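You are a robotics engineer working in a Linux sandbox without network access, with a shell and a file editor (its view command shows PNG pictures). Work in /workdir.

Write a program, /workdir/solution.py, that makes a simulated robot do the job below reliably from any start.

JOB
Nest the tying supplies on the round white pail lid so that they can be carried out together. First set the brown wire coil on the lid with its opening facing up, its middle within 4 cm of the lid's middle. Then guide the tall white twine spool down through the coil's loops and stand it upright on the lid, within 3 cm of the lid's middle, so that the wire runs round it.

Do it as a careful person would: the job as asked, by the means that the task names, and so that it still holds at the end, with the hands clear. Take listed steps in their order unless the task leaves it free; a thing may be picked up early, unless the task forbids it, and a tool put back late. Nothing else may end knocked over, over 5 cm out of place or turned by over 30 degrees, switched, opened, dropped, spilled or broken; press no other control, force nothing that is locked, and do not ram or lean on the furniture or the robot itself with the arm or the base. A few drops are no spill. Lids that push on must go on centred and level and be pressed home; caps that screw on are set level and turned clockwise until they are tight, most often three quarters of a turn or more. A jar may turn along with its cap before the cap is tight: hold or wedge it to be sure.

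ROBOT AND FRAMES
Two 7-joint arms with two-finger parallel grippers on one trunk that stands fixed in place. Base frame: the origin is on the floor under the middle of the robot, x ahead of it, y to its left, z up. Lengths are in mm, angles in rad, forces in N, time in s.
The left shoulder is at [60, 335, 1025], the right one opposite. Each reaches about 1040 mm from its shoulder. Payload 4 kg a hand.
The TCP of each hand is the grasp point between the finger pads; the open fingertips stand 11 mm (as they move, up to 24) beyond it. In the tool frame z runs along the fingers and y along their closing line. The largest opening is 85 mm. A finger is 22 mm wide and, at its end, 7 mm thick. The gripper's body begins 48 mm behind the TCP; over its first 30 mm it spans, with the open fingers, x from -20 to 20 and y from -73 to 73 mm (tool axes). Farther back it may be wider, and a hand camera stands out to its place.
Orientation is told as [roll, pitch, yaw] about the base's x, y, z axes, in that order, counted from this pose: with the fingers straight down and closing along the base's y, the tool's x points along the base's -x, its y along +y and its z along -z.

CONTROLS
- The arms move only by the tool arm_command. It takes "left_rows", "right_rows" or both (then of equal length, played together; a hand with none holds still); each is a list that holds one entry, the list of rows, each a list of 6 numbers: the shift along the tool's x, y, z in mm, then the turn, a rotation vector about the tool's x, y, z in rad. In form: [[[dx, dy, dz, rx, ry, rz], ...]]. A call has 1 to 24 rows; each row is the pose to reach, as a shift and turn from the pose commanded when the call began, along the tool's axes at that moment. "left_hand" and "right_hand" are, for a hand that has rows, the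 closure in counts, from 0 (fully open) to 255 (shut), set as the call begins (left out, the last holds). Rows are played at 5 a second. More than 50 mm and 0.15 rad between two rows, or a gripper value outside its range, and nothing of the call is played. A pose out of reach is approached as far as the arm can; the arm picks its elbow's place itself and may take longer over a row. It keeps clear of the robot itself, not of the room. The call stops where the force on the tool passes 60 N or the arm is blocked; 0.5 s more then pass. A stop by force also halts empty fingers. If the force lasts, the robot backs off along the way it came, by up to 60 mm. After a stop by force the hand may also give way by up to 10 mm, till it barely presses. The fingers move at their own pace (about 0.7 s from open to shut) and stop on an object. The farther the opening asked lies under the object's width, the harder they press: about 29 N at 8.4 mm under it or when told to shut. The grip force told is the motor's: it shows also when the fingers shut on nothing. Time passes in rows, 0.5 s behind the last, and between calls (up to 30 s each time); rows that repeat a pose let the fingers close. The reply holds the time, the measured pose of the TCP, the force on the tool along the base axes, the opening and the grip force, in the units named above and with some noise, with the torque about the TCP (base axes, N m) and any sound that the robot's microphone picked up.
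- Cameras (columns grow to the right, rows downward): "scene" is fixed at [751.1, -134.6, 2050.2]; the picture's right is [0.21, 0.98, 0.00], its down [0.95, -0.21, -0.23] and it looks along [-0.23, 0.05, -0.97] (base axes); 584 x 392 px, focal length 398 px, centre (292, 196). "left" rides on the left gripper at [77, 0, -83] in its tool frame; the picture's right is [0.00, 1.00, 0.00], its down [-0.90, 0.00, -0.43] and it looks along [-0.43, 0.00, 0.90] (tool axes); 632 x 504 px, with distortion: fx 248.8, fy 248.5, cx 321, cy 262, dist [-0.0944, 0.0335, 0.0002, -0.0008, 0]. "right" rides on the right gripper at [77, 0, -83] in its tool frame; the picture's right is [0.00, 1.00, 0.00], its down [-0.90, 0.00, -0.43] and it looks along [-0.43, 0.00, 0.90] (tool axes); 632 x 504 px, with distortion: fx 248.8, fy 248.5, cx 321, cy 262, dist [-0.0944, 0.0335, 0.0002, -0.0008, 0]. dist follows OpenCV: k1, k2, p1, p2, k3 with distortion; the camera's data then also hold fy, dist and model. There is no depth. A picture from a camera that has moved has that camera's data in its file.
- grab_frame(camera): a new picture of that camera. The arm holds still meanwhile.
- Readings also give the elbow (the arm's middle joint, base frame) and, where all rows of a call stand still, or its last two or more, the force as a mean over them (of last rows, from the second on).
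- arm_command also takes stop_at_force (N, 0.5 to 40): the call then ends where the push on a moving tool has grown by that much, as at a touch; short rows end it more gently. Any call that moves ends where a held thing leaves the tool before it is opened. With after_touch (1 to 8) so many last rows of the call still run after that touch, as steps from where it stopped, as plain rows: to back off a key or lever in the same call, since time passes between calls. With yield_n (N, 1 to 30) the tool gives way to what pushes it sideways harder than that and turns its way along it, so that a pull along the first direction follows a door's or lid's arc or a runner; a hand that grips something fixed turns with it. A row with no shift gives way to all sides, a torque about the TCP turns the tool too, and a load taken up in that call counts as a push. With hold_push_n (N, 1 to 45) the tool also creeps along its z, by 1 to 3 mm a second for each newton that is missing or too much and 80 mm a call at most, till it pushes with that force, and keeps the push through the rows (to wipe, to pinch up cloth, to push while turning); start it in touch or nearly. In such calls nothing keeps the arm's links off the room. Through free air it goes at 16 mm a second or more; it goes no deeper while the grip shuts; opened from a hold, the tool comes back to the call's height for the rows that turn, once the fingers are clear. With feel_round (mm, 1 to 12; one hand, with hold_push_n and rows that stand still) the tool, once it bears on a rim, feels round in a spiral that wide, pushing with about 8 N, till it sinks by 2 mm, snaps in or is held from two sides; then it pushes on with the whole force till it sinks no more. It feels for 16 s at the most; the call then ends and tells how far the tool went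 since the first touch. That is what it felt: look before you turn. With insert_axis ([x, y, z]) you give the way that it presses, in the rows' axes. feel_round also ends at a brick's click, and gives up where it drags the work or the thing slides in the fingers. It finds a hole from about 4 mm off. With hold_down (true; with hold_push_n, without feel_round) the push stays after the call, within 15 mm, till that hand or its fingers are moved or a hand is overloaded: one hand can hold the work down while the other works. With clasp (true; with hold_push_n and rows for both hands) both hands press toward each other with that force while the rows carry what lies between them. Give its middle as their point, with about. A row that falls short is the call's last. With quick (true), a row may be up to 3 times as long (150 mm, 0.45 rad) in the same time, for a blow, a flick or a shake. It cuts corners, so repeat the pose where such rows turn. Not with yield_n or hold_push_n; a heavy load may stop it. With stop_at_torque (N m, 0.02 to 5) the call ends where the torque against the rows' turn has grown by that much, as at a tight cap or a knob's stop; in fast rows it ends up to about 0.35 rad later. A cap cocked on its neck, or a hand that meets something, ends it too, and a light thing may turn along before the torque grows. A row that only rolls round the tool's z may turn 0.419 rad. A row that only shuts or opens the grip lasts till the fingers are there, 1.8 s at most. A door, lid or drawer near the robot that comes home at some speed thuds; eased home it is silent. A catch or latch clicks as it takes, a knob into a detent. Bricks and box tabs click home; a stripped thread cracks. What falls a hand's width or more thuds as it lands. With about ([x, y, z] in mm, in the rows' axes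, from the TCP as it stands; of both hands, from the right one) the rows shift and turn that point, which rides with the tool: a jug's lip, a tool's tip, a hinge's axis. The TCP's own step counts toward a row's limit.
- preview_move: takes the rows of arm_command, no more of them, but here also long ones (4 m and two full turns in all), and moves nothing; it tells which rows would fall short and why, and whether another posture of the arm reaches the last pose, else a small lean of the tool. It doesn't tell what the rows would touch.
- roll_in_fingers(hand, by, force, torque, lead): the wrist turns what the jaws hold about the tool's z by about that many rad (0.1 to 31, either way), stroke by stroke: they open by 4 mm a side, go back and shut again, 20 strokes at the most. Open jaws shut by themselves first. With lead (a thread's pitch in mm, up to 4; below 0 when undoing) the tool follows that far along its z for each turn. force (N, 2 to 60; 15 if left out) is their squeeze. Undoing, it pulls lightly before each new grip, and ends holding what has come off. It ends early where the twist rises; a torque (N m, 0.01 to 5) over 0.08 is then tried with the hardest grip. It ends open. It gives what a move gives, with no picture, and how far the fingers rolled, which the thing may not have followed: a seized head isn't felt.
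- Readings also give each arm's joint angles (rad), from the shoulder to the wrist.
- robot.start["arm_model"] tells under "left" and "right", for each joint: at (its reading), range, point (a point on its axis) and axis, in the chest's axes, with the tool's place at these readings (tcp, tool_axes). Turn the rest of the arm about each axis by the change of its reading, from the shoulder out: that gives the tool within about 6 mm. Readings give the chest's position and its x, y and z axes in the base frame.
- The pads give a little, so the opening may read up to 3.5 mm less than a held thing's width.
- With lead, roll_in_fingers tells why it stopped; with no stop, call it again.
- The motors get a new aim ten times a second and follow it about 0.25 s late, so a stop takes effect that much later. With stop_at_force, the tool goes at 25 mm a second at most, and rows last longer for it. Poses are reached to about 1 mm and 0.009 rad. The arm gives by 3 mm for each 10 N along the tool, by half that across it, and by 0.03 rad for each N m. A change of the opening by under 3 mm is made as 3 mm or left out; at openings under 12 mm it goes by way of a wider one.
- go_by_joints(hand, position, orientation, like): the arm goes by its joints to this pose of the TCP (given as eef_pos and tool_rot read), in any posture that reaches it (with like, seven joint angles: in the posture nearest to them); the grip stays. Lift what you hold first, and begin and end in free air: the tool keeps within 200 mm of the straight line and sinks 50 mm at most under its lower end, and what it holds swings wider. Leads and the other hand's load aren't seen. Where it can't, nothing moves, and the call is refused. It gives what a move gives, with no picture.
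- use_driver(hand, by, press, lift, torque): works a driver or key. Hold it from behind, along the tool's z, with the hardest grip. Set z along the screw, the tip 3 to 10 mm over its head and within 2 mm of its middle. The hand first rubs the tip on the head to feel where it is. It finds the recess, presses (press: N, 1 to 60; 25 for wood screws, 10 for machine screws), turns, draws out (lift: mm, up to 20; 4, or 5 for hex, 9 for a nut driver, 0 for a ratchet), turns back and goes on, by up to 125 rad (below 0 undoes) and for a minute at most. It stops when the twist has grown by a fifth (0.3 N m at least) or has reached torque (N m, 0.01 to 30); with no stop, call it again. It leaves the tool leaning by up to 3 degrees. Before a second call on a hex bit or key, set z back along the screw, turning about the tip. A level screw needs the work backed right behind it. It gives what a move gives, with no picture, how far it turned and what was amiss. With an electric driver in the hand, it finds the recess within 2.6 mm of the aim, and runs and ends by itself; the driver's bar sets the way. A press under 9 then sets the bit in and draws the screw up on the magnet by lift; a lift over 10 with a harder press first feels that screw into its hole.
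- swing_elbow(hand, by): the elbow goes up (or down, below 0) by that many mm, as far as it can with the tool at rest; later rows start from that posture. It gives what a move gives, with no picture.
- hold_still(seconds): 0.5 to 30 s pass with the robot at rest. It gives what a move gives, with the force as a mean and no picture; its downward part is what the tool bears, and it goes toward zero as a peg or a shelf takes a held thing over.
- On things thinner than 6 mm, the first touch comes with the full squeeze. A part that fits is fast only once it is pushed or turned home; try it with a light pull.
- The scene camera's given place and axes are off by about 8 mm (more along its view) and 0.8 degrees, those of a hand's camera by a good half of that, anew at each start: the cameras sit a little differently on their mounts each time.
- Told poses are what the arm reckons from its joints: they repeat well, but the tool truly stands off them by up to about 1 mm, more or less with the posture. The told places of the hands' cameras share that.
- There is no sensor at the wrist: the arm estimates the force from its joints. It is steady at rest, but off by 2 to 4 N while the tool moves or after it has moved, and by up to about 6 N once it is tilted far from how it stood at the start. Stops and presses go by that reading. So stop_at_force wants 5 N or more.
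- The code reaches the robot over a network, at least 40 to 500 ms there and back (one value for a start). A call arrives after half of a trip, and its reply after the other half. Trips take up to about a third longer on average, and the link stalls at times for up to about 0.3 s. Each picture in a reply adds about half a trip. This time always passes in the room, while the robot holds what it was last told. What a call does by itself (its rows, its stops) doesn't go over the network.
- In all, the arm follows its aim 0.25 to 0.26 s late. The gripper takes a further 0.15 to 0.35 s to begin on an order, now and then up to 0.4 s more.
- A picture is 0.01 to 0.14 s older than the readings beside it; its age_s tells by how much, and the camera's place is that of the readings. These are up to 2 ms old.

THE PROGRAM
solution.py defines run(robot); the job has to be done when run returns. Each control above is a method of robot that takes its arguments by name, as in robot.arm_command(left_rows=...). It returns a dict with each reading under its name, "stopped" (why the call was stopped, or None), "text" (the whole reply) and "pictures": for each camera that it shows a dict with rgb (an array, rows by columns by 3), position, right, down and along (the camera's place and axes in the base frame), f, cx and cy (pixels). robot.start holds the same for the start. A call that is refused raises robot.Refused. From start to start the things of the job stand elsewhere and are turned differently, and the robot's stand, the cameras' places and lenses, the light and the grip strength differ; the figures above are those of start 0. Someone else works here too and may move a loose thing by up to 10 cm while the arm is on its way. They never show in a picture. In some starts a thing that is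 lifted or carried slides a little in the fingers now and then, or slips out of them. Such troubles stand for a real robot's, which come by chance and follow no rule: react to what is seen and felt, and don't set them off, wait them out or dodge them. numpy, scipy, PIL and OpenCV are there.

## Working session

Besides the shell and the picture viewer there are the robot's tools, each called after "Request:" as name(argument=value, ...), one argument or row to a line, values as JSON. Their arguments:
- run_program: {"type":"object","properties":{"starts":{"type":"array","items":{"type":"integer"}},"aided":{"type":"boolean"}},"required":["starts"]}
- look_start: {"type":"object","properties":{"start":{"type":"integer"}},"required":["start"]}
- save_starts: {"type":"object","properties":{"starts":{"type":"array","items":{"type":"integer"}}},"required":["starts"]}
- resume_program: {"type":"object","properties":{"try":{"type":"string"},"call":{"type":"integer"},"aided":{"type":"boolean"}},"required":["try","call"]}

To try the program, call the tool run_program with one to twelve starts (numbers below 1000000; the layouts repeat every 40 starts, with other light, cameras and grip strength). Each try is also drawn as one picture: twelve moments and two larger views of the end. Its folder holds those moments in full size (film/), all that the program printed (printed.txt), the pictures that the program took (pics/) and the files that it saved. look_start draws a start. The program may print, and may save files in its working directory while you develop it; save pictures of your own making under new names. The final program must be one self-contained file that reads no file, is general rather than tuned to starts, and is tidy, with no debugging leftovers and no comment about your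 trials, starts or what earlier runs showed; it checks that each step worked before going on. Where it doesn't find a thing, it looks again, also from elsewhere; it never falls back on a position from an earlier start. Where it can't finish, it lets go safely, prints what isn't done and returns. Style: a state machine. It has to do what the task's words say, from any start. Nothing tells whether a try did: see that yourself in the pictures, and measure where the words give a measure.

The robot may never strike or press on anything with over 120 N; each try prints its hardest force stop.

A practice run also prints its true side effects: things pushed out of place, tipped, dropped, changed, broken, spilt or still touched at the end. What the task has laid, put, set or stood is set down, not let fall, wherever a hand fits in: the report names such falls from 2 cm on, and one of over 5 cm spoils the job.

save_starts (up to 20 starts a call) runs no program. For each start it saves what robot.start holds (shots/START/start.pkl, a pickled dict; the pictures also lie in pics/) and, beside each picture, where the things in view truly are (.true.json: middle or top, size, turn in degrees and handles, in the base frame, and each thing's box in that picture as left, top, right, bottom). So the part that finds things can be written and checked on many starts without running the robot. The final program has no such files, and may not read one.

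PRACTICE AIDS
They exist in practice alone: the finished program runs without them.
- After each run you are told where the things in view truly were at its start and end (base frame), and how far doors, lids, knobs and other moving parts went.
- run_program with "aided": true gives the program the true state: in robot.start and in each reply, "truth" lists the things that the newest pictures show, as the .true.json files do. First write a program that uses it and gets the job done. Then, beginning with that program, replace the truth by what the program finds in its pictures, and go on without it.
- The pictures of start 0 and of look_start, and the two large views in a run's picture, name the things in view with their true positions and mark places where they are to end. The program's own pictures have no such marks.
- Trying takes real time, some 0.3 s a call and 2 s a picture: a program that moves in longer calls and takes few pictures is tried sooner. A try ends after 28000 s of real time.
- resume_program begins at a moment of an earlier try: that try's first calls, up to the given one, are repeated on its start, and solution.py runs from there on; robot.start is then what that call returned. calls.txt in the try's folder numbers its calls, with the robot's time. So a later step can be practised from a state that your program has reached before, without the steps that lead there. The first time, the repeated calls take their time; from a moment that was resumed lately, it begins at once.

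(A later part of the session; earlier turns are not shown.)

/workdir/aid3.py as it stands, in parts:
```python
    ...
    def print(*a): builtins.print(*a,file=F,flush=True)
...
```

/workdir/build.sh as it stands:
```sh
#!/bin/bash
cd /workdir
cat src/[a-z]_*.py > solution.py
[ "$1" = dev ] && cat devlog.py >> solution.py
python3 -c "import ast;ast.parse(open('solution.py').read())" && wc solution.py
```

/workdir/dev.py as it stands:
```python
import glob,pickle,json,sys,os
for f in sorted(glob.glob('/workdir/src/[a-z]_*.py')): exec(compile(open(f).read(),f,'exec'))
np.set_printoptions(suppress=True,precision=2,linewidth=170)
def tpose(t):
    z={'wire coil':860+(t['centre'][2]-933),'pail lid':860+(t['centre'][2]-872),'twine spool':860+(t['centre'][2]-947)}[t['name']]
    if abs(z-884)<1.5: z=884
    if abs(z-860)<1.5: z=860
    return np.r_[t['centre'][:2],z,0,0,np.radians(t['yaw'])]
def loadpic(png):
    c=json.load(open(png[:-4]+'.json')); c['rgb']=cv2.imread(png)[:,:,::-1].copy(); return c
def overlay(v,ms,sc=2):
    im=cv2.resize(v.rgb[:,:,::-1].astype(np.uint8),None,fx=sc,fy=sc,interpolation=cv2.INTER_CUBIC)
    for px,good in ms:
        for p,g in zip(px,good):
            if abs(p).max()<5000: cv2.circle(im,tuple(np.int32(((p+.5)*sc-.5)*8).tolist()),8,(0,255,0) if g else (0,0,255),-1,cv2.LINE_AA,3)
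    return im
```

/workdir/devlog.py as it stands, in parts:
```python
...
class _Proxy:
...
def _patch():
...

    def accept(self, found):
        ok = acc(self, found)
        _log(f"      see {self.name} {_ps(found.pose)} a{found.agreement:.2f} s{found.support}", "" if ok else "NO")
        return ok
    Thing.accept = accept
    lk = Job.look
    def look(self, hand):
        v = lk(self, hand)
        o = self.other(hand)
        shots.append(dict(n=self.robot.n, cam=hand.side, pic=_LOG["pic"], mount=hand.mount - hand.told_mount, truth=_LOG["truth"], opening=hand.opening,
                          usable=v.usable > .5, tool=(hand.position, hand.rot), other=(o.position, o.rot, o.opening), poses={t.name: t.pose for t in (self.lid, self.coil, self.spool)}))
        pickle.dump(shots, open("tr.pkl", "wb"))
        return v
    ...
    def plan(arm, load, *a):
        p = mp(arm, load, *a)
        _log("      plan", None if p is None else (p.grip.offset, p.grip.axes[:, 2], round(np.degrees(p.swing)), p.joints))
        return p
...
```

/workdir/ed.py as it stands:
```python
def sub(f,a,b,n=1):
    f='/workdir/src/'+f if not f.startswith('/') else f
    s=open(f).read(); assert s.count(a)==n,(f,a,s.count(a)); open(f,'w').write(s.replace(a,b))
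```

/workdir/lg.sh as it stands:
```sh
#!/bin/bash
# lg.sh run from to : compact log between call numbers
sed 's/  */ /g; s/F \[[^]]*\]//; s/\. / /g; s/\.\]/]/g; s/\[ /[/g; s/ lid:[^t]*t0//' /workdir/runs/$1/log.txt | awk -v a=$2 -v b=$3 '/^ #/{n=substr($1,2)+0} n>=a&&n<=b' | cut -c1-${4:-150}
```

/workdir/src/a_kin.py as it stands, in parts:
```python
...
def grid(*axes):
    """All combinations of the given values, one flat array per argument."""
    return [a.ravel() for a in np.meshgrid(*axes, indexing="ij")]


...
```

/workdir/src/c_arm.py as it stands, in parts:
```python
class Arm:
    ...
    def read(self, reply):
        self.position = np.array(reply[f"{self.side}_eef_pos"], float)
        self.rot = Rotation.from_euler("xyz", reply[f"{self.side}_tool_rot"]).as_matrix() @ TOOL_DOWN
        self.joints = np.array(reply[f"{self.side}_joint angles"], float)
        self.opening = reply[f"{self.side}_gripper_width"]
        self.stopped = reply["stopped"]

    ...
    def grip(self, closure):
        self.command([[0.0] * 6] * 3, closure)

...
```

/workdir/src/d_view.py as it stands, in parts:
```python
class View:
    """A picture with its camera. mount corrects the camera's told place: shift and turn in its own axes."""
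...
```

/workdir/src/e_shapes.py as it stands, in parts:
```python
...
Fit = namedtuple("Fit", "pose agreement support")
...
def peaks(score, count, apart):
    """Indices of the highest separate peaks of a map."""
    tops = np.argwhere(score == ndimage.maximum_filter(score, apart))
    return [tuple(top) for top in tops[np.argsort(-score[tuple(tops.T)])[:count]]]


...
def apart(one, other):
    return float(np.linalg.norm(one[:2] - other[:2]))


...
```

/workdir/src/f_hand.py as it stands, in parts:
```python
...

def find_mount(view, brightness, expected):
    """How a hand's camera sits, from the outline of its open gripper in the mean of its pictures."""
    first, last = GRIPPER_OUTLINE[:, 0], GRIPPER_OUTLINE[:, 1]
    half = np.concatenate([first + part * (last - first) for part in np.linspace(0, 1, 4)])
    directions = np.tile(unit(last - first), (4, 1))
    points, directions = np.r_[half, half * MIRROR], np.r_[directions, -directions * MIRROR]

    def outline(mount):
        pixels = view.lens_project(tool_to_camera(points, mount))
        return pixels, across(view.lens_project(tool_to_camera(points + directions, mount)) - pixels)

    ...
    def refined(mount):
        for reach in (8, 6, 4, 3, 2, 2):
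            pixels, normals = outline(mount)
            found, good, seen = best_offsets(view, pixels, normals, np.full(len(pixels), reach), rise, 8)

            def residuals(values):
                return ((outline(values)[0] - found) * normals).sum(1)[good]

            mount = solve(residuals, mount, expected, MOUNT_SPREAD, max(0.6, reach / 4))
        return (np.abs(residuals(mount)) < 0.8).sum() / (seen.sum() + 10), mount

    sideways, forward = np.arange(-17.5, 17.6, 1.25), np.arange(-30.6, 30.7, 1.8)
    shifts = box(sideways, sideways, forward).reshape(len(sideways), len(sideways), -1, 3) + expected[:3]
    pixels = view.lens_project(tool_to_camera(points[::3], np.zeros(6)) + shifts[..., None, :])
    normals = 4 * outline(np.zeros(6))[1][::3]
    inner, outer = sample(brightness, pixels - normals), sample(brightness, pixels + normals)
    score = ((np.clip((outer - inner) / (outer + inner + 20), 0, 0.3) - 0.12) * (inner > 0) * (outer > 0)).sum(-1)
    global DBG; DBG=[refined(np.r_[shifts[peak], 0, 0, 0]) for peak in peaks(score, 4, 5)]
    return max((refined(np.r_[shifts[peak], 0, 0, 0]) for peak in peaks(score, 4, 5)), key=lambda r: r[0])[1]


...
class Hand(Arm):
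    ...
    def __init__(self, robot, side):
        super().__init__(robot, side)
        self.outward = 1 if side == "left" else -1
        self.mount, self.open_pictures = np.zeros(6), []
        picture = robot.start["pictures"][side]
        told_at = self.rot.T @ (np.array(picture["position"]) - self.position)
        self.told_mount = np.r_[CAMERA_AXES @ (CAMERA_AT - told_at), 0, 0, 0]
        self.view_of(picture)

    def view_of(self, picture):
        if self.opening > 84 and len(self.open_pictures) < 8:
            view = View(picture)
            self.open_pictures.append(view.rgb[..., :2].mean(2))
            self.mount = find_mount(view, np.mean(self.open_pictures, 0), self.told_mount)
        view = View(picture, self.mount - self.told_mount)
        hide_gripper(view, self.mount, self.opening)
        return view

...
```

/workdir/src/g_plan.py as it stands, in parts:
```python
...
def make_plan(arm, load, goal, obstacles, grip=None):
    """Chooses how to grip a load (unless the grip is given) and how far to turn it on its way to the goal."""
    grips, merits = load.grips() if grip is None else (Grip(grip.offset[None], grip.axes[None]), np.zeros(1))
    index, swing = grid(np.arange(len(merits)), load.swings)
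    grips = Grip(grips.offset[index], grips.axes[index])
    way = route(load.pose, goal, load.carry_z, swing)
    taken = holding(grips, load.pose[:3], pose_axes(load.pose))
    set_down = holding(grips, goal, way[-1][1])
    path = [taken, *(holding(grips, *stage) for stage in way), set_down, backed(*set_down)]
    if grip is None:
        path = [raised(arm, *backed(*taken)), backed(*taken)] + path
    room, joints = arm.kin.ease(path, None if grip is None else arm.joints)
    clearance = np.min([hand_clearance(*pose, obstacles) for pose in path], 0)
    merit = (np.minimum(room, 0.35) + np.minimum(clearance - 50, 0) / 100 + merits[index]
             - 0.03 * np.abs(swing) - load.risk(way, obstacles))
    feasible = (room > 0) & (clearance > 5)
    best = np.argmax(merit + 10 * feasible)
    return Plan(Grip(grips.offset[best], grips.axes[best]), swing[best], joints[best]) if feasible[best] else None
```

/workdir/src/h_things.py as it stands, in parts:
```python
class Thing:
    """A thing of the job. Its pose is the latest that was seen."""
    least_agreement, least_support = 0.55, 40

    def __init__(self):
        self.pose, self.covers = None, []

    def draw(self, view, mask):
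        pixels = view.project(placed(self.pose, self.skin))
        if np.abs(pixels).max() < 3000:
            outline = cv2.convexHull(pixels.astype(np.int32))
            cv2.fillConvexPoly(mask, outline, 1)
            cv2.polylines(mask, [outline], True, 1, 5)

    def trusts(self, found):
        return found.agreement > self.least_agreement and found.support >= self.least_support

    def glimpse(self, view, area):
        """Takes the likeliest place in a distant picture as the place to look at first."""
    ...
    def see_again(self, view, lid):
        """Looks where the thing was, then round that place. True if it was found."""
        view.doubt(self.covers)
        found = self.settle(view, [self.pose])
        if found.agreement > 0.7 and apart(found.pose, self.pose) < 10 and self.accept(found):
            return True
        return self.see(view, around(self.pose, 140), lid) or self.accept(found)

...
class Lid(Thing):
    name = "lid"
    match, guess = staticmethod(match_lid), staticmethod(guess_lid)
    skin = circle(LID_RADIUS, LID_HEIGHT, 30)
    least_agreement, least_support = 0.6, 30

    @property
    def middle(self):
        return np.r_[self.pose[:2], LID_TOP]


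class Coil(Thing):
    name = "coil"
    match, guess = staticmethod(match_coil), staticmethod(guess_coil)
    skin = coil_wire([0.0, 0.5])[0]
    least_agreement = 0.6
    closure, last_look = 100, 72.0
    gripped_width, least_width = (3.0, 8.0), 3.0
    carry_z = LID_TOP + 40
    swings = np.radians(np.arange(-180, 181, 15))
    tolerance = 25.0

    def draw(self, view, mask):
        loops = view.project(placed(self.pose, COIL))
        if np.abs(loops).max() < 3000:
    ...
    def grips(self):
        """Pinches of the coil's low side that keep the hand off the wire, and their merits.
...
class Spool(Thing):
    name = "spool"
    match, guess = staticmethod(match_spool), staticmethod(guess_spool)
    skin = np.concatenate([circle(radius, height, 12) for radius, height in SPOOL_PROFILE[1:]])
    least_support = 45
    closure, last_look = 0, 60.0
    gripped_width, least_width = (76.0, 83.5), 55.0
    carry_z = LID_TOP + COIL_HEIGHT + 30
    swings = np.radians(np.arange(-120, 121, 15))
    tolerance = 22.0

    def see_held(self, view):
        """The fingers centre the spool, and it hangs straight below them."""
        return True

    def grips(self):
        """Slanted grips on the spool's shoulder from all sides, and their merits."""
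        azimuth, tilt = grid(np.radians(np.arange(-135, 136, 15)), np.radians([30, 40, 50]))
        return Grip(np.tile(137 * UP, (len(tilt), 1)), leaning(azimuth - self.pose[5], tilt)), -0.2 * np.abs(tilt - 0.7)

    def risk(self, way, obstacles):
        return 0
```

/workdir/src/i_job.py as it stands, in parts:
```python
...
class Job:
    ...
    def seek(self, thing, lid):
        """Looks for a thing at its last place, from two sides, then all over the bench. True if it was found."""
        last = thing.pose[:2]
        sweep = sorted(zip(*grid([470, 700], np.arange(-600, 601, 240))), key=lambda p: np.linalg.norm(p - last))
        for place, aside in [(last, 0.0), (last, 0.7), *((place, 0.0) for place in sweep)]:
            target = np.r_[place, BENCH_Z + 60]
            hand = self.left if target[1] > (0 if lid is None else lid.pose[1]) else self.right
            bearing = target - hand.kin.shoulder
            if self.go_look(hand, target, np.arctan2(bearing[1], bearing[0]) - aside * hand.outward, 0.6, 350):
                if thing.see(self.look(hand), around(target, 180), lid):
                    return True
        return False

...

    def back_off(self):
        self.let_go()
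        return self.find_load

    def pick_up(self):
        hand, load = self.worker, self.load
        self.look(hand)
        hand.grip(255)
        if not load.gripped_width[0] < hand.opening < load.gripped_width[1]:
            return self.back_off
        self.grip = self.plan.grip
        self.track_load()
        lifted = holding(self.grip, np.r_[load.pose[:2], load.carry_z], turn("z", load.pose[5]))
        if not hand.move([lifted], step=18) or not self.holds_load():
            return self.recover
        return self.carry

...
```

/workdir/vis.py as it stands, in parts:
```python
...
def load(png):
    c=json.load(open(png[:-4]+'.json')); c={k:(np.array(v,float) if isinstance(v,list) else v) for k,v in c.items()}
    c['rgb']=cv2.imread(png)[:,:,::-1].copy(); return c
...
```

```bash
cd /workdir && python3 - <<'E'
from ed import sub
sub('f_hand.py',"    global DBG; DBG=[refined(np.r_[shifts[peak], 0, 0, 0]) for peak in peaks(score, 4, 5)]\n","")
sub('f_hand.py',"key=lambda r: r[0])[1]","key=lambda f: f.agreement)")
sub('f_hand.py',"        return (np.abs(residuals(mount)) < 0.8).sum() / (seen.sum() + 10), mount\n","        support = (np.abs(residuals(mount)) < 0.8).sum()\n        return Fit(mount, support / (seen.sum() + 10), support)\n")
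sub('f_hand.py','''def find_mount(view, brightness, expected):
    """How a hand's camera sits, from the outline of its open gripper in the mean of its pictures."""
''','''def find_mount(view, expected):
    """Fits how a hand's camera sits to the outline of the open gripper in its picture."""
    brightness = view.rgb[..., :2].mean(2)
''')
sub('f_hand.py','''        self.mount, self.open_pictures = np.zeros(6), []
''','')
sub('f_hand.py','''        self.view_of(picture)

''','''        self.mount, self.mount_agreement = self.told_mount, 0.45
        self.view_of(picture)

''')
sub('f_hand.py','''        if self.opening > 84 and len(self.open_pictures) < 8:
            view = View(picture)
            self.open_pictures.append(view.rgb[..., :2].mean(2))
            self.mount = find_mount(view, np.mean(self.open_pictures, 0), self.told_mount)
''','''        if self.opening > 84 and self.mount_agreement < 0.65:
            found = find_mount(View(picture), self.told_mount)
            if found.agreement > self.mount_agreement:
                self.mount, self.mount_agreement = found.pose, found.agreement
''')
E
sed -n 15,60p src/f_hand.py; ./lg.sh 012_start19 1 30 170
```

```text
MIRROR = np.array([1, -1, 1])


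def tool_to_camera(points, mount):
    return (points - CAMERA_AT) @ CAMERA_AXES.T @ Rotation.from_rotvec(mount[3:]).as_matrix().T + mount[:3]


def find_mount(view, expected):
    """Fits how a hand's camera sits to the outline of the open gripper in its picture."""
    brightness = view.rgb[..., :2].mean(2)
    first, last = GRIPPER_OUTLINE[:, 0], GRIPPER_OUTLINE[:, 1]
    half = np.concatenate([first + part * (last - first) for part in np.linspace(0, 1, 4)])
    directions = np.tile(unit(last - first), (4, 1))
    points, directions = np.r_[half, half * MIRROR], np.r_[directions, -directions * MIRROR]

    def outline(mount):
        pixels = view.lens_project(tool_to_camera(points, mount))
        return pixels, across(view.lens_project(tool_to_camera(points + directions, mount)) - pixels)

    def rise(pixels, normals):
        return sample(brightness, pixels + normals) - sample(brightness, pixels - normals)

    def refined(mount):
        for reach in (8, 6, 4, 3, 2, 2):
            pixels, normals = outline(mount)
            found, good, seen = best_offsets(view, pixels, normals, np.full(len(pixels), reach), rise, 8)

            def residuals(values):
                return ((outline(values)[0] - found) * normals).sum(1)[good]

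            mount = solve(residuals, mount, expected, MOUNT_SPREAD, max(0.6, reach / 4))
        support = (np.abs(residuals(mount)) < 0.8).sum()
        return Fit(mount, support / (seen.sum() + 10), support)

    sideways, forward = np.arange(-17.5, 17.6, 1.25), np.arange(-30.6, 30.7, 1.8)
    shifts = box(sideways, sideways, forward).reshape(len(sideways), len(sideways), -1, 3) + expected[:3]
    pixels = view.lens_project(tool_to_camera(points[::3], np.zeros(6)) + shifts[..., None, :])
    normals = 4 * outline(np.zeros(6))[1][::3]
    inner, outer = sample(brightness, pixels - normals), sample(brightness, pixels + normals)
    score = ((np.clip((outer - inner) / (outer + inner + 20), 0, 0.3) - 0.12) * (inner > 0) * (outer > 0)).sum(-1)
    return max((refined(np.r_[shifts[peak], 0, 0, 0]) for peak in peaks(score, 4, 5)), key=lambda f: f.agreement)


def hide_gripper(view, mount, opening):
    """Marks the part of a hand's picture that its own gripper fills."""
    pad, ahead = opening / 2, 13 * (1 - (min(opening, 85) / 85) ** 2)
 #1 go_by left t5 [392 190.4 1125.8] w 85.3  
 #2 look left coil:[446 -539 933] y165 t0 spool:[430 209 947] y171 t0
 see lid (511,-83,857 l0 h0) a0.91 s82 
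FIND_SPOOL coil right
 #3 go_by left t12 [288.8 250.8 1153.5] w 85.3  
 #4 look left coil:[446 -539 933] y165 t0 spool:[430 209 947] y171 t0
 see spool (429,210,857 l0 h0) a1.00 s90 
FIND_LOAD coil right
 #5 go_by right t21 [298.5 -463.7 1139.8] w 85.3  
 #6 look right coil:[446 -539 933] y165 t0 spool:[430 209 947] y171 t0
 see coil (440,-535,859 l0 h164) a0.99 s81 
CHOOSE_GRIP coil right
 #7 go_by left t28 [401.8 197.2 1125.2] w 85.3  
 plan (array([-0 , -81.2, 47.2]), array([-0 , -0.2, -1 ]), -75, array([-0.5, 0.1, -0.1, 1.4, -0.1, 1.6, 0.2]))
APPROACH coil right
 #8 go_by right t31 [398.5 -452.9 1149.4] w 85.3  
 #9 arm_c right t33 [456.8 -474.1 1024.9] w 85.3  
 #10 look right coil:[446 -539 933] y165 t0 spool:[430 209 947] y171 t0
 see coil (445,-536,854 l0 h166) a0.90 s65 
 #11 arm_c right t35 [461.5 -468.7 972.6] w 85.3  
 #12 look right coil:[446 -539 933] y165 t0 spool:[430 209 947] y171 t0
 see coil (441,-532,859 l0 h164) a0.73 s35 NO
 see coil (441,-532,859 l0 h164) a0.73 s35 NO
 see coil (441,-532,859 l0 h164) a0.73 s35 NO
BACK_OFF coil right
 #13 arm_c right t38 [461.6 -468.6 972.5] w 52.5  
 #14 arm_c right t41 [456.2 -486.9 1091.6] w 52.5  
 #15 arm_c right t42 [429.7 -475.9 1149.8] w 52.5  
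 #16 arm_c right t44 [429.2 -476 1149.7] w 85.3  
FIND_LOAD coil right
 #17 go_by right t46 [302.8 -460.4 1140.2] w 85.3  
 #18 look right coil:[446 -539 933] y165 t0 spool:[430 209 947] y171 t0
 see coil (441,-535,859 l0 h164) a0.99 s82 
CHOOSE_GRIP coil right
 plan (array([-0 , -81.2, 47.2]), array([-0 , -0.2, -1 ]), -75, array([-0.5, 0.1, -0.1, 1.4, -0.1, 1.6, 0.2]))
APPROACH coil right
 #19 go_by right t50 [398.9 -453.1 1149.6] w 85.3  
 #20 arm_c right t52 [458.3 -473.9 1024.3] w 85.3  
 #21 look right coil:[446 -539 933] y165 t0 spool:[430 209 947] y171 t0
 see coil (443,-537,853 l0 h166) a0.86 s71 
 #22 arm_c right t54 [459.9 -468.4 971.7] w 85.3  
 #23 look right coil:[446 -539 933] y165 t0 spool:[430 209 947] y171 t0
 see coil (441,-532,859 l0 h164) a0.73 s33 NO
 see coil (441,-532,859 l0 h164) a0.73 s33 NO
 see coil (441,-532,859 l0 h164) a0.73 s33 NO
BACK_OFF coil right
 #24 arm_c right t57 [459.9 -468.7 972.1] w 52.5  
 #25 arm_c right t60 [455.6 -487.1 1090.5] w 52.5  
 #26 arm_c right t61 [427.4 -475.6 1150.8] w 52.5  
 #27 arm_c right t63 [427.9 -475.7 1149.8] w 85.3  
FIND_LOAD coil right
 #28 go_by right t65 [301.8 -460.6 1140.9] w 85.3  
 #29 look right coil:[446 -539 933] y165 t0 spool:[430 209 947] y171 t0
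 see coil (441,-535,859 l0 h164) a0.99 s82 
CHOOSE_GRIP coil right
 plan (array([-0 , -81.2, 47.2]), array([-0 , -0.2, -1 ]), -75, array([-0.5, 0.1, -0.1, 1.4, -0.1, 1.6, 0.2]))
APPROACH coil right
 #30 go_by right t70 [398.6 -453.1 1150.4] w 85.3  
```

```bash
cd /workdir && cat > t4.py <<'E'
exec(open('dev.py').read())
import re
for d in sorted(glob.glob('runs/01[0-9]_start*')):
    s=int(re.findall(r'\d+',d)[-1])
    st=json.load(open(glob.glob(f'shots/{s%40}/pics/*scene*.true.json')[0]))
    st=st if isinstance(st,list) else st.get('things',st)
    T={t['name'].split()[-1]:t for t in st}
    TR=pickle.load(open(d+'/tr.pkl','rb'))
    out=[]
    for k in('coil','lid','spool'):
        seq=[(r['n'],np.array(r['truth'][k]['centre'])) for r in TR if k in r['truth']]
        p=np.array(T[k]['centre']) if k in T else seq[0][1]
        for n,c in seq:
            if np.linalg.norm(c-p)>4 and c[2]<p[2]+3 and c[2]<950 : out.append(f"{k}@{n}:{(c-p).round()}")
            if np.linalg.norm(c-p)>4 and c[2]>p[2]+3: break
            p=c
    print(d[5:],*out)
E
python3 t4.py; cat runs/012_start22/printed.txt; ls runs/012_start22
```

```text
010_start1
010_start10 lid@18:[0. 8. 0.] lid@35:[20.  4.  0.]
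010_start11
010_start13
010_start2
010_start3
010_start4
010_start5
010_start6
010_start7
010_start8
010_start9
Done: the coil lies on the lid and the spool stands inside it.
calls.txt
film
film.png
log.txt
pics
printed.txt
solution.py
tr.pklTraceback (most recent call last):
  File "/workdir/t4.py", line 8, in <module>
    TR=pickle.load(open(d+'/tr.pkl','rb'))
                   ~~~~^^^^^^^^^^^^^^^^^^
FileNotFoundError: [Errno 2] No such file or directory: 'runs/011_start9/tr.pkl'
```

```bash
cd /workdir && sed -i "s#runs/01\[0-9\]_start#runs/012_start#" t4.py && python3 t4.py; ./lg.sh 010_start10 13 36 140
```

```text
012_start10
012_start12
012_start14
012_start15
012_start16
012_start17
012_start18
012_start19
012_start20
012_start21
012_start22
012_start23
 #13 look right coil:[525 -434 933] y108 t0 spool:[492 462 947] y-3 t0
 #14 arm_c right t32 [598.2 -409.7 932.1] w 4.8  
 #15 arm_c right t33 [598.7 -410.5 985.1] w 4.8  
CARRY coil right
 #16 look left coil:[525 -434 982] y108 t1 spool:[492 462 947] y-3 t0
 see lid (395,40,858 l0 h0) a0.89 s80 
 plan (array([-0 , -77.5, 70.9]), array([-0 , -0.2, -1 ]), 0, array([-0.2, 0.5, -0.1, 1.4, -0.1, 1.1, 2.1]))
 #17 arm_c right t38 [469 65.1 985.2] w 4.5  
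ALIGN coil right
 #18 look left coil:[398 42 968] y108 t8 spool:[492 462 947] y-3 t0
 see lid (395,48,858 l0 h0) a0.91 s64 
 see coil (400,65,901 l8 h109) a0.71 s85 
 #19 arm_c right t41 [475.5 46.6 987.3] w 4.5  
 #20 look left coil:[404 25 970] y108 t9 spool:[492 462 947] y-3 t0
 see lid (395,47,857 l0 h0) a1.00 s70 
 see coil (403,54,903 l7 h108) a0.74 s93 
 #21 arm_c right t43 [478.5 41.2 988.8] w 4.5  
 #22 look left coil:[407 20 971] y107 t9 spool:[492 462 947] y-3 t0
 see lid (396,47,857 l0 h0) a0.93 s65 
 see coil (406,51,905 l8 h107) a0.73 s97 
 #23 arm_c right t45 [479.1 39.6 987.5] w 4.5  
 #24 look left coil:[407 19 970] y107 t9 spool:[492 462 947] y-3 t0
 see lid (396,46,856 l0 h0) a0.96 s67 
 see coil (406,50,904 l8 h107) a0.72 s100 
 #25 arm_c right t48 [479.7 37.8 987.4] w 4.5  
SET_DOWN coil right
 #26 arm_c right t49 [479.9 38 983.5] w 4.5  
 #27 arm_c right t51 [479.7 38.4 964.1] w 4.5  stopped in row 8 (right hand): the force on the tool changed by as much as 
 #28 arm_c right t52 [479.8 38.3 964.1] w 4.5  stopped in row 4 (right hand): the force on the tool changed by as much as 
 #29 arm_c right t55 [479.4 38 964.5] w 52.5  
 #30 arm_c right t56 [497.1 38.2 1005.9] w 51.8  ['right hand out of reach, approached as far as the arm can: row 5 (row 5: joint 6 at its e
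 #31 arm_c right t58 [497.1 38.1 1005.6] w 85.1  
 #32 arm_c right t59 [486.5 29.9 1030.2] w 85.1  ['right hand out of reach, approached as far as the arm can: row 2 (row 2: joint 6 at its e
CHECK coil right
 #33 arm_c right t60 [478.2 23.9 1047.2] w 85.1  ['right hand out of reach, approached as far as the arm can: row 2 (row 2: joint 6 at its e
 #34 go_by right t65 [287.1 -234.7 1125.9] w 85.1  
 #35 look left coil:[428 24 957] y107 t0 spool:[492 462 947] y-3 t0
 see lid (415,53,858 l0 h-0) a0.84 s74 
 see coil (428,24,882 l0 h107) a1.00 s154 
 #36 look right coil:[428 24 957] y107 t0 spool:[492 462 947] y-3 t0
 see lid (415,48,860 l0 h-0) a0.98 s65 
 see coil (428,24,884 l0 h107) a0.99 s160 
FIND_LOAD coil right
```

```bash
cd /workdir && python3 - <<'E'
from ed import sub
sub('i_job.py','''        self.look(hand)
        hand.grip(255)''','''        hand.grip(255)''')
sub('h_things.py','''        if found.agreement > 0.7 and apart(found.pose, self.pose) < 10 and self.accept(found):
            return True
''','''        if found.agreement > 0.7 and apart(found.pose, self.pose) < 10 and self.accept(found, self.confirming_support):
            return True
''')
sub('h_things.py','''    def trusts(self, found):
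        return found.agreement > self.least_agreement and found.support >= self.least_support

''','')
sub('h_things.py','''    def accept(self, found):
        if self.trusts(found):
            self.pose = found.pose
        return self.trusts(found)
''','''    def accept(self, found, least_support=None):
        trusted = found.agreement > self.least_agreement and found.support >= (least_support or self.least_support)
        if trusted:
            self.pose = found.pose
        return trusted
''')
sub('h_things.py','''    least_agreement, least_support = 0.55, 40

    def __init__(self):
        self.pose, self.covers = None, []
''','''
    def __init__(self):
        self.pose, self.covers, self.failed_grips = None, [], []
''')
sub('h_things.py','    least_agreement, least_support = 0.6, 30\n','    least_agreement, least_support, confirming_support = 0.6, 30, 30\n')
sub('h_things.py','    least_agreement = 0.6\n','    least_agreement, least_support, confirming_support = 0.6, 40, 25\n')
sub('h_things.py','    least_support = 45\n','    least_agreement, least_support, confirming_support = 0.55, 45, 45\n')
sub('g_plan.py','''    index, swing = grid(''','''    for failed in load.failed_grips:
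        merits = merits - 0.15 * (np.linalg.norm(grips.axes - failed.axes, axis=(1, 2)) < 0.2)
    index, swing = grid(''')
sub('i_job.py','''    def back_off(self):
''','''    def back_off(self):
        self.load.failed_grips.append(self.plan.grip)
''')
sub('/workdir/devlog.py','''    def accept(self, found):
        ok = acc(self, found)''','''    def accept(self, found, *a):
        ok = acc(self, found, *a)''')
E
./build.sh dev
```

```text
 1210  6658 56396 solution.py
```

Request:
run_program(
  starts=[19,22,0,3,24,25,26,27,28,29,44,53],
  aided=true,
)

```text
start 19: the program ran to its end; ended at 127 s after 49 calls; force stops 0; side effects: none; picture: runs/013_start19/film.png
truly, at the start (base frame, mm): wire coil middle [446.0, -539.0, 933.0], turned 165.0 degrees; pail lid middle [509.0, -85.0, 872.0], turned 89.0 degrees; twine spool middle [430.0, 209.0, 947.0], turned 171.0 degrees; fuel beaker middle [668.0, 89.0, 908.0], turned -91.0 degrees; lye beaker middle [656.0, -110.0, 895.0], turned -91.0 degrees; glass stirring rod middle [596.0, 258.0, 864.0], turned -179.0 degrees; oil beaker middle [757.0, -22.0, 908.0], turned -91.0 degrees; catch beaker middle [769.0, 178.0, 908.0], turned -91.0 degrees; magnetic stir bar middle [675.0, -201.0, 864.0], turned -101.0 degrees
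truly, at the end (base frame, mm): wire coil middle [508.0, -84.0, 957.0], turned 90.0 degrees; pail lid middle [509.0, -85.0, 872.0], turned 89.0 degrees; twine spool middle [511.0, -85.0, 971.0], turned 156.0 degrees; glass stirring rod middle [596.0, 258.0, 864.0], turned -179.0 degrees; fuel beaker middle [668.0, 89.0, 908.0], turned -91.0 degrees; tag roll middle [642.0, 410.0, 885.0], turned 179.0 degrees; magnetic stir bar middle [675.0, -201.0, 864.0], turned -101.0 degrees; titration beaker middle [742.0, -422.0, 898.0], turned -91.0 degrees; lye beaker middle [656.0, -110.0, 895.0], turned -91.0 degrees; sealed oil tube middle [721.0, -571.0, 919.0], turned 179.0 degrees; catch beaker middle [769.0, 178.0, 908.0], turned -91.0 degrees; methanol beaker middle [745.0, -212.0, 908.0], turned -91.0 degrees
truly, parts that move: stirrer hotplate stir switch turns from 0 (shut) to 70 (open) degrees: 0 at the start, 0 to 0 on the way, 0 at the end; stirrer hotplate heat dial turns from 0 (shut) to 140 (open) degrees: 0 at the start, 0 to 0 on the way, 0 at the end; flow cup cock turns from 0 (shut) to 90 (open) degrees: -0 at the start, -0 to -0 on the way, -0 at the end
Done: the coil lies on the lid and the spool stands inside it.

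start 22: the program ran to its end; ended at 141 s after 48 calls; force stops 0; side effects: none; picture: runs/013_start22/film.png
truly, at the start (base frame, mm): wire coil middle [540.0, -410.0, 933.0], turned -123.0 degrees; pail lid middle [494.0, -45.0, 872.0], turned 177.0 degrees; twine spool middle [535.0, 404.0, 947.0], turned 53.0 degrees; lye beaker middle [692.0, -114.0, 895.0], turned -92.0 degrees; magnetic stir bar middle [709.0, -205.0, 864.0], turned -102.0 degrees; methanol beaker middle [778.0, -218.0, 908.0], turned -92.0 degrees
truly, at the end (base frame, mm): wire coil middle [494.0, -43.0, 957.0], turned -108.0 degrees; pail lid middle [494.0, -45.0, 872.0], turned 177.0 degrees; twine spool middle [497.0, -47.0, 971.0], turned 53.0 degrees; glass stirring rod middle [643.0, 256.0, 864.0], turned 180.0 degrees; fuel beaker middle [711.0, 85.0, 908.0], turned -92.0 degrees; tag roll middle [694.0, 406.0, 885.0], turned 178.0 degrees; magnetic stir bar middle [709.0, -205.0, 864.0], turned -102.0 degrees; lye beaker middle [692.0, -114.0, 895.0], turned -92.0 degrees
truly, parts that move: stirrer hotplate heat dial turns from 0 (shut) to 140 (open) degrees: 0 at the start, 0 to 0 on the way, 0 at the end; acidity meter switch slides from 0 (shut) to 12 (open) mm: -0 at the start, -0 to -0 on the way, -0 at the end; bench scale tare key slides from 0 (shut) to 5 (open) mm: -0 at the start, -0 to -0 on the way, -0 at the end; label printer print key slides from 0 (shut) to 5 (open) mm: -0 at the start, -0 to -0 on the way, -0 at the end; stirrer hotplate stir switch turns from 0 (shut) to 70 (open) degrees: 0 at the start, 0 to 0 on the way, 0 at the end
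Done: the coil lies on the lid and the spool stands inside it.

start 0: the program ran to its end; ended at 35 s after 9 calls; force stops 0; side effects: none; picture: runs/013_start0/film.png
truly, at the start (base frame, mm): wire coil middle [759.0, -362.0, 933.0], turned 66.0 degrees; pail lid middle [649.0, 17.0, 872.0], turned -75.0 degrees; twine spool middle [545.0, 413.0, 947.0], turned -122.0 degrees
truly, at the end (base frame, mm): wire coil middle [759.0, -362.0, 933.0], turned 66.0 degrees; pail lid middle [649.0, 17.0, 872.0], turned -75.0 degrees; twine spool middle [545.0, 413.0, 947.0], turned -122.0 degrees; glass stirring rod middle [789.0, 322.0, 864.0], turned -173.0 degrees; tag roll middle [820.0, 478.0, 885.0], turned -175.0 degrees; fuel beaker middle [878.0, 162.0, 908.0], turned -85.0 degrees
Not done: the coil is not on the lid, and the spool does not stand inside the coil; neither hand can bring the coil to the lid.

start 3: the program ran to its end; ended at 122 s after 48 calls; force stops 0; side effects: none; picture: runs/013_start3/film.png
truly, at the start (base frame, mm): wire coil middle [738.0, -463.0, 933.0], turned -55.0 degrees; pail lid middle [711.0, 45.0, 872.0], turned -159.0 degrees; twine spool middle [636.0, 476.0, 947.0], turned -113.0 degrees
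truly, at the end (base frame, mm): wire coil middle [710.0, 47.0, 957.0], turned -55.0 degrees; pail lid middle [711.0, 45.0, 872.0], turned -159.0 degrees; twine spool middle [713.0, 43.0, 971.0], turned -98.0 degrees; glass stirring rod middle [820.0, 308.0, 864.0], turned -176.0 degrees; tag roll middle [859.0, 463.0, 885.0], turned -178.0 degrees; fuel beaker middle [903.0, 144.0, 908.0], turned -88.0 degrees; lye beaker middle [901.0, -56.0, 895.0], turned -88.0 degrees; magnetic stir bar middle [925.0, -145.0, 864.0], turned -98.0 degrees
truly, parts that move: tube spinner switch turns from 0 (shut) to 70 (open) degrees: 0 at the start, 0 to 0 on the way, 0 at the end; stirrer hotplate stir switch turns from 0 (shut) to 70 (open) degrees: 0 at the start, 0 to 0 on the way, 0 at the end; stirrer hotplate heat dial turns from 0 (shut) to 140 (open) degrees: 0 at the start, 0 to 0 on the way, 0 at the end; acidity meter switch slides from 0 (shut) to 12 (open) mm: -0 at the start, -0 to -0 on the way, -0 at the end; bench scale tare key slides from 0 (shut) to 5 (open) mm: -0 at the start, -0 to -0 on the way, -0 at the end; flow cup cock turns from 0 (shut) to 90 (open) degrees: -0 at the start, -0 to -0 on the way, -0 at the end
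Done: the coil lies on the lid and the spool stands inside it.

start 24: the program ran to its end; ended at 194 s after 72 calls; force stops 0; side effects: twine ball tipped; picture: runs/013_start24/film.png
truly, at the start (base frame, mm): wire coil middle [481.0, -183.0, 933.0], turned -83.0 degrees; pail lid middle [414.0, 135.0, 872.0], turned -87.0 degrees; twine spool middle [455.0, 593.0, 947.0], turned 164.0 degrees; tag roll middle [621.0, 492.0, 885.0], turned -175.0 degrees; lye beaker middle [685.0, -24.0, 895.0], turned -85.0 degrees; glass stirring rod middle [589.0, 337.0, 864.0], turned -173.0 degrees; fuel beaker middle [678.0, 176.0, 908.0], turned -85.0 degrees; magnetic stir bar middle [713.0, -112.0, 864.0], turned -95.0 degrees; acidity meter middle [599.0, 740.0, 871.0], turned -175.0 degrees; oil beaker middle [777.0, 74.0, 908.0], turned -85.0 degrees
truly, at the end (base frame, mm): wire coil middle [415.0, 137.0, 957.0], turned -83.0 degrees; pail lid middle [414.0, 135.0, 872.0], turned -87.0 degrees; twine spool middle [462.0, 450.0, 900.0], turned 163.0 degrees; tag roll middle [621.0, 492.0, 885.0], turned -175.0 degrees; acidity meter switch middle [605.0, 670.0, 886.0], slid to -0.0 (shut 0.0, open 12.0); acidity meter middle [599.0, 740.0, 871.0], turned -175.0 degrees; glass stirring rod middle [589.0, 337.0, 864.0], turned -173.0 degrees; sealed oil tube middle [795.0, -476.0, 919.0], turned -175.0 degrees; sealed oil tube middle [798.0, -516.0, 919.0], turned -175.0 degrees; sealed oil tube middle [802.0, -556.0, 919.0], turned -175.0 degrees; sealed oil tube middle [805.0, -596.0, 919.0], turned -175.0 degrees; bench sponge middle [714.0, -704.0, 878.0]; tube stand middle [800.0, -536.0, 883.0], turned -175.0 degrees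; bench scale tare key middle [814.0, 589.0, 879.0], slid to -0.0 (shut 0.0, open 5.0); wash water beaker middle [716.0, 782.0, 908.0], turned -85.0 degrees; jar lid middle [811.0, -716.0, 942.0], turned -97.0 degrees
truly, parts that move: acidity meter switch slides from 0 (shut) to 12 (open) mm: -0 at the start, -0 to -0 on the way, -0 at the end; bench scale tare key slides from 0 (shut) to 5 (open) mm: -0 at the start, -0 to -0 on the way, -0 at the end; label printer print key slides from 0 (shut) to 5 (open) mm: -0 at the start, -0 to -0 on the way, -0 at the end; stirrer hotplate stir switch turns from 0 (shut) to 70 (open) degrees: 0 at the start, 0 to 0 on the way, 0 at the end; stirrer hotplate heat dial turns from 0 (shut) to 140 (open) degrees: 0 at the start, 0 to 0 on the way, 0 at the end; flow cup cock turns from 0 (shut) to 90 (open) degrees: -0 at the start, -0 to -0 on the way, -0 at the end
Not done: the spool does not stand inside the coil; the spool was not found standing on the bench.

start 25: the program ran to its end; ended at 139 s after 48 calls; force stops 0; side effects: none; picture: runs/013_start25/film.png
truly, at the start (base frame, mm): wire coil middle [489.0, -423.0, 933.0], turned -96.0 degrees; pail lid middle [497.0, 31.0, 872.0], turned -118.0 degrees; twine spool middle [489.0, 251.0, 947.0], turned -74.0 degrees; glass stirring rod middle [689.0, 229.0, 864.0], turned 175.0 degrees; fuel beaker middle [744.0, 54.0, 908.0], turned -97.0 degrees; lye beaker middle [710.0, -144.0, 895.0], turned -97.0 degrees; magnetic stir bar middle [719.0, -236.0, 864.0], turned -107.0 degrees
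truly, at the end (base frame, mm): wire coil middle [497.0, 31.0, 957.0], turned -67.0 degrees; pail lid middle [497.0, 31.0, 872.0], turned -118.0 degrees; twine spool middle [497.0, 25.0, 971.0], turned -44.0 degrees; glass stirring rod middle [689.0, 229.0, 864.0], turned 175.0 degrees; lye beaker middle [710.0, -144.0, 895.0], turned -97.0 degrees; magnetic stir bar middle [719.0, -236.0, 864.0], turned -107.0 degrees; tag roll middle [752.0, 375.0, 885.0], turned 173.0 degrees
truly, parts that move: acidity meter switch slides from 0 (shut) to 12 (open) mm: -0 at the start, -0 to -0 on the way, -0 at the end
Done: the coil lies on the lid and the spool stands inside it.

start 26: the program ran to its end; ended at 171 s after 62 calls; force stops 0; side effects: none; picture: runs/013_start26/film.png
truly, at the start (base frame, mm): wire coil middle [568.0, -422.0, 933.0], turned 63.0 degrees; pail lid middle [468.0, 46.0, 872.0], turned 30.0 degrees; twine spool middle [479.0, 366.0, 947.0], turned -36.0 degrees; glass stirring rod middle [624.0, 303.0, 864.0], turned -172.0 degrees; fuel beaker middle [716.0, 144.0, 908.0], turned -84.0 degrees; lye beaker middle [726.0, -56.0, 895.0], turned -84.0 degrees; catch beaker middle [806.0, 243.0, 908.0], turned -84.0 degrees; oil beaker middle [816.0, 43.0, 908.0], turned -84.0 degrees
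truly, at the end (base frame, mm): wire coil middle [467.0, 51.0, 957.0], turned 78.0 degrees; pail lid middle [468.0, 46.0, 872.0], turned 30.0 degrees; twine spool middle [469.0, 43.0, 971.0], turned -43.0 degrees; glass stirring rod middle [624.0, 303.0, 864.0], turned -172.0 degrees; tag roll middle [654.0, 459.0, 885.0], turned -174.0 degrees
truly, parts that move: tube spinner switch turns from 0 (shut) to 70 (open) degrees: 0 at the start, 0 to 0 on the way, 0 at the end; stirrer hotplate stir switch turns from 0 (shut) to 70 (open) degrees: 0 at the start, 0 to 0 on the way, 0 at the end; stirrer hotplate heat dial turns from 0 (shut) to 140 (open) degrees: 0 at the start, 0 to 0 on the way, 0 at the end; flow cup cock turns from 0 (shut) to 90 (open) degrees: -0 at the start, -0 to -0 on the way, -0 at the end; acidity meter switch slides from 0 (shut) to 12 (open) mm: -0 at the start, -0 to -0 on the way, -0 at the end; bench scale tare key slides from 0 (shut) to 5 (open) mm: -0 at the start, -0 to -0 on the way, -0 at the end
Done: the coil lies on the lid and the spool stands inside it.

start 27: the program ran to its end; ended at 214 s after 73 calls; force stops 0; side effects: none; picture: runs/013_start27/film.png
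truly, at the start (base frame, mm): wire coil middle [457.0, -443.0, 933.0], turned -69.0 degrees; pail lid middle [414.0, -34.0, 872.0], turned 26.0 degrees; twine spool middle [360.0, 240.0, 947.0], turned 174.0 degrees; glass stirring rod middle [606.0, 192.0, 864.0], turned 178.0 degrees; fuel beaker middle [670.0, 20.0, 908.0], turned -94.0 degrees; tag roll middle [661.0, 341.0, 885.0], turned 176.0 degrees; catch beaker middle [776.0, 103.0, 908.0], turned -94.0 degrees; lye beaker middle [648.0, -179.0, 895.0], turned -94.0 degrees; oil beaker middle [753.0, -96.0, 908.0], turned -94.0 degrees
truly, at the end (base frame, mm): wire coil middle [414.0, -33.0, 957.0], turned -68.0 degrees; pail lid middle [415.0, -34.0, 872.0], turned 26.0 degrees; twine spool middle [413.0, -35.0, 971.0], turned -107.0 degrees; glass stirring rod middle [606.0, 192.0, 864.0], turned 178.0 degrees; lye beaker middle [648.0, -179.0, 895.0], turned -94.0 degrees; tag roll middle [661.0, 341.0, 885.0], turned 176.0 degrees; magnetic stir bar middle [662.0, -270.0, 864.0], turned -104.0 degrees
truly, parts that move: acidity meter switch slides from 0 (shut) to 12 (open) mm: -0 at the start, -0 to -0 on the way, -0 at the end
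Done: the coil lies on the lid and the spool stands inside it.

start 28: the program ran to its end; ended at 123 s after 50 calls; force stops 0; side effects: none; picture: runs/013_start28/film.png
truly, at the start (base frame, mm): wire coil middle [488.0, -416.0, 933.0], turned 95.0 degrees; pail lid middle [492.0, -110.0, 872.0], turned 78.0 degrees; twine spool middle [541.0, 501.0, 947.0], turned -61.0 degrees; glass stirring rod middle [634.0, 328.0, 864.0], turned -176.0 degrees; fuel beaker middle [715.0, 164.0, 908.0], turned -88.0 degrees; lye beaker middle [713.0, -37.0, 895.0], turned -88.0 degrees; magnetic stir bar middle [736.0, -126.0, 864.0], turned -98.0 degrees; oil beaker middle [809.0, 57.0, 908.0], turned -88.0 degrees; catch beaker middle [811.0, 258.0, 908.0], turned -88.0 degrees; methanol beaker middle [806.0, -133.0, 908.0], turned -88.0 degrees; tag roll middle [673.0, 482.0, 885.0], turned -178.0 degrees
truly, at the end (base frame, mm): wire coil middle [491.0, -108.0, 956.0], turned 95.0 degrees; pail lid middle [492.0, -110.0, 872.0], turned 78.0 degrees; twine spool middle [494.0, -112.0, 971.0], turned -61.0 degrees; glass stirring rod middle [634.0, 328.0, 864.0], turned -176.0 degrees; fuel beaker middle [715.0, 164.0, 908.0], turned -88.0 degrees
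truly, parts that move: acidity meter switch slides from 0 (shut) to 12 (open) mm: -0 at the start, -0 to -0 on the way, -0 at the end; tube spinner switch turns from 0 (shut) to 70 (open) degrees: 0 at the start, 0 to 0 on the way, 0 at the end; stirrer hotplate heat dial turns from 0 (shut) to 140 (open) degrees: 0 at the start, 0 to 0 on the way, 0 at the end; stirrer hotplate stir switch turns from 0 (shut) to 70 (open) degrees: 0 at the start, 0 to 0 on the way, 0 at the end; bench scale tare key slides from 0 (shut) to 5 (open) mm: -0 at the start, -0 to -0 on the way, -0 at the end; label printer print key slides from 0 (shut) to 5 (open) mm: -0 at the start, -0 to -0 on the way, -0 at the end
Done: the coil lies on the lid and the spool stands inside it.

start 29: the program ran to its end; ended at 150 s after 48 calls; force stops 0; side effects: none; picture: runs/013_start29/film.png
truly, at the start (base frame, mm): wire coil middle [500.0, -424.0, 933.0], turned 88.0 degrees; pail lid middle [418.0, 74.0, 872.0], turned 38.0 degrees; twine spool middle [390.0, 465.0, 947.0], turned 177.0 degrees; lye beaker middle [672.0, -60.0, 895.0], turned -86.0 degrees; magnetic stir bar middle [698.0, -149.0, 864.0], turned -96.0 degrees; glass stirring rod middle [585.0, 303.0, 864.0], turned -174.0 degrees; methanol beaker middle [768.0, -154.0, 908.0], turned -86.0 degrees; fuel beaker middle [670.0, 140.0, 908.0], turned -86.0 degrees; oil beaker middle [766.0, 36.0, 908.0], turned -86.0 degrees; tag roll middle [620.0, 458.0, 885.0], turned -176.0 degrees; catch beaker middle [764.0, 236.0, 908.0], turned -86.0 degrees
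truly, at the end (base frame, mm): wire coil middle [420.0, 75.0, 957.0], turned 88.0 degrees; pail lid middle [418.0, 74.0, 872.0], turned 38.0 degrees; twine spool middle [418.0, 76.0, 971.0], turned -138.0 degrees; glass stirring rod middle [585.0, 303.0, 864.0], turned -174.0 degrees; tag roll middle [620.0, 458.0, 885.0], turned -176.0 degrees
truly, parts that move: stirrer hotplate heat dial turns from 0 (shut) to 140 (open) degrees: 0 at the start, 0 to 0 on the way, 0 at the end; tube spinner switch turns from 0 (shut) to 70 (open) degrees: 0 at the start, 0 to 0 on the way, 0 at the end; stirrer hotplate stir switch turns from 0 (shut) to 70 (open) degrees: 0 at the start, 0 to 0 on the way, 0 at the end; flow cup cock turns from 0 (shut) to 90 (open) degrees: -0 at the start, -0 to -0 on the way, -0 at the end; label printer print key slides from 0 (shut) to 5 (open) mm: -0 at the start, -0 to -0 on the way, -0 at the end; acidity meter switch slides from 0 (shut) to 12 (open) mm: -0 at the start, -0 to -0 on the way, -0 at the end
Done: the coil lies on the lid and the spool stands inside it.

start 44: the program ran to its end; ended at 128 s after 49 calls; force stops 0; side effects: none; picture: runs/013_start44/film.png
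truly, at the start (base frame, mm): wire coil middle [483.0, -446.0, 933.0], turned -143.0 degrees; pail lid middle [524.0, -3.0, 872.0], turned 57.0 degrees; twine spool middle [568.0, 405.0, 947.0], turned -119.0 degrees; lye beaker middle [701.0, -137.0, 895.0], turned -96.0 degrees; glass stirring rod middle [673.0, 235.0, 864.0], turned 176.0 degrees; magnetic stir bar middle [711.0, -229.0, 864.0], turned -106.0 degrees; fuel beaker middle [731.0, 61.0, 908.0], turned -96.0 degrees; methanol beaker middle [780.0, -246.0, 908.0], turned -96.0 degrees
truly, at the end (base frame, mm): wire coil middle [521.0, -2.0, 957.0], turned -114.0 degrees; pail lid middle [524.0, -3.0, 872.0], turned 57.0 degrees; twine spool middle [523.0, -7.0, 971.0], turned -119.0 degrees; glass stirring rod middle [673.0, 235.0, 864.0], turned 176.0 degrees; lye beaker middle [701.0, -137.0, 895.0], turned -96.0 degrees; magnetic stir bar middle [711.0, -229.0, 864.0], turned -106.0 degrees; tag roll middle [733.0, 382.0, 885.0], turned 174.0 degrees; methanol beaker middle [780.0, -246.0, 908.0], turned -96.0 degrees; fuel beaker middle [731.0, 61.0, 908.0], turned -96.0 degrees; titration beaker middle [759.0, -455.0, 898.0], turned -96.0 degrees
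truly, parts that move: acidity meter switch slides from 0 (shut) to 12 (open) mm: -0 at the start, -0 to -0 on the way, -0 at the end; bench scale tare key slides from 0 (shut) to 5 (open) mm: -0 at the start, -0 to -0 on the way, -0 at the end; label printer print key slides from 0 (shut) to 5 (open) mm: -0 at the start, -0 to -0 on the way, -0 at the end; stirrer hotplate stir switch turns from 0 (shut) to 70 (open) degrees: 0 at the start, 0 to 0 on the way, 0 at the end; flow cup cock turns from 0 (shut) to 90 (open) degrees: -0 at the start, -0 to -0 on the way, -0 at the end; stirrer hotplate heat dial turns from 0 (shut) to 140 (open) degrees: 0 at the start, 0 to 0 on the way, 0 at the end
Done: the coil lies on the lid and the spool stands inside it.

start 53: the program ran to its end; ended at 170 s after 60 calls; force stops 0; side effects: none; picture: runs/013_start53/film.png
truly, at the start (base frame, mm): wire coil middle [419.0, -110.0, 933.0], turned -86.0 degrees; pail lid middle [434.0, 196.0, 872.0], turned -95.0 degrees; twine spool middle [456.0, 463.0, 947.0], turned 76.0 degrees; lye beaker middle [681.0, 2.0, 895.0], turned -83.0 degrees; fuel beaker middle [667.0, 202.0, 908.0], turned -83.0 degrees; glass stirring rod middle [573.0, 359.0, 864.0], turned -171.0 degrees; tag roll middle [599.0, 516.0, 885.0], turned -173.0 degrees; magnetic stir bar middle [711.0, -85.0, 864.0], turned -93.0 degrees; oil beaker middle [769.0, 103.0, 908.0], turned -83.0 degrees
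truly, at the end (base frame, mm): wire coil middle [433.0, 197.0, 956.0], turned -86.0 degrees; pail lid middle [434.0, 196.0, 872.0], turned -95.0 degrees; twine spool middle [435.0, 193.0, 971.0], turned 43.0 degrees; tag roll middle [599.0, 516.0, 885.0], turned -173.0 degrees; glass stirring rod middle [573.0, 359.0, 864.0], turned -171.0 degrees; acidity meter switch middle [578.0, 692.0, 886.0], slid to -0.0 (shut 0.0, open 12.0); lye beaker middle [681.0, 2.0, 895.0], turned -83.0 degrees; acidity meter middle [570.0, 762.0, 871.0], turned -173.0 degrees
truly, parts that move: acidity meter switch slides from 0 (shut) to 12 (open) mm: -0 at the start, -0 to -0 on the way, -0 at the end; label printer print key slides from 0 (shut) to 5 (open) mm: -0 at the start, -0 to -0 on the way, -0 at the end; bench scale tare key slides from 0 (shut) to 5 (open) mm: -0 at the start, -0 to -0 on the way, -0 at the end
Done: the coil lies on the lid and the spool stands inside it.
```

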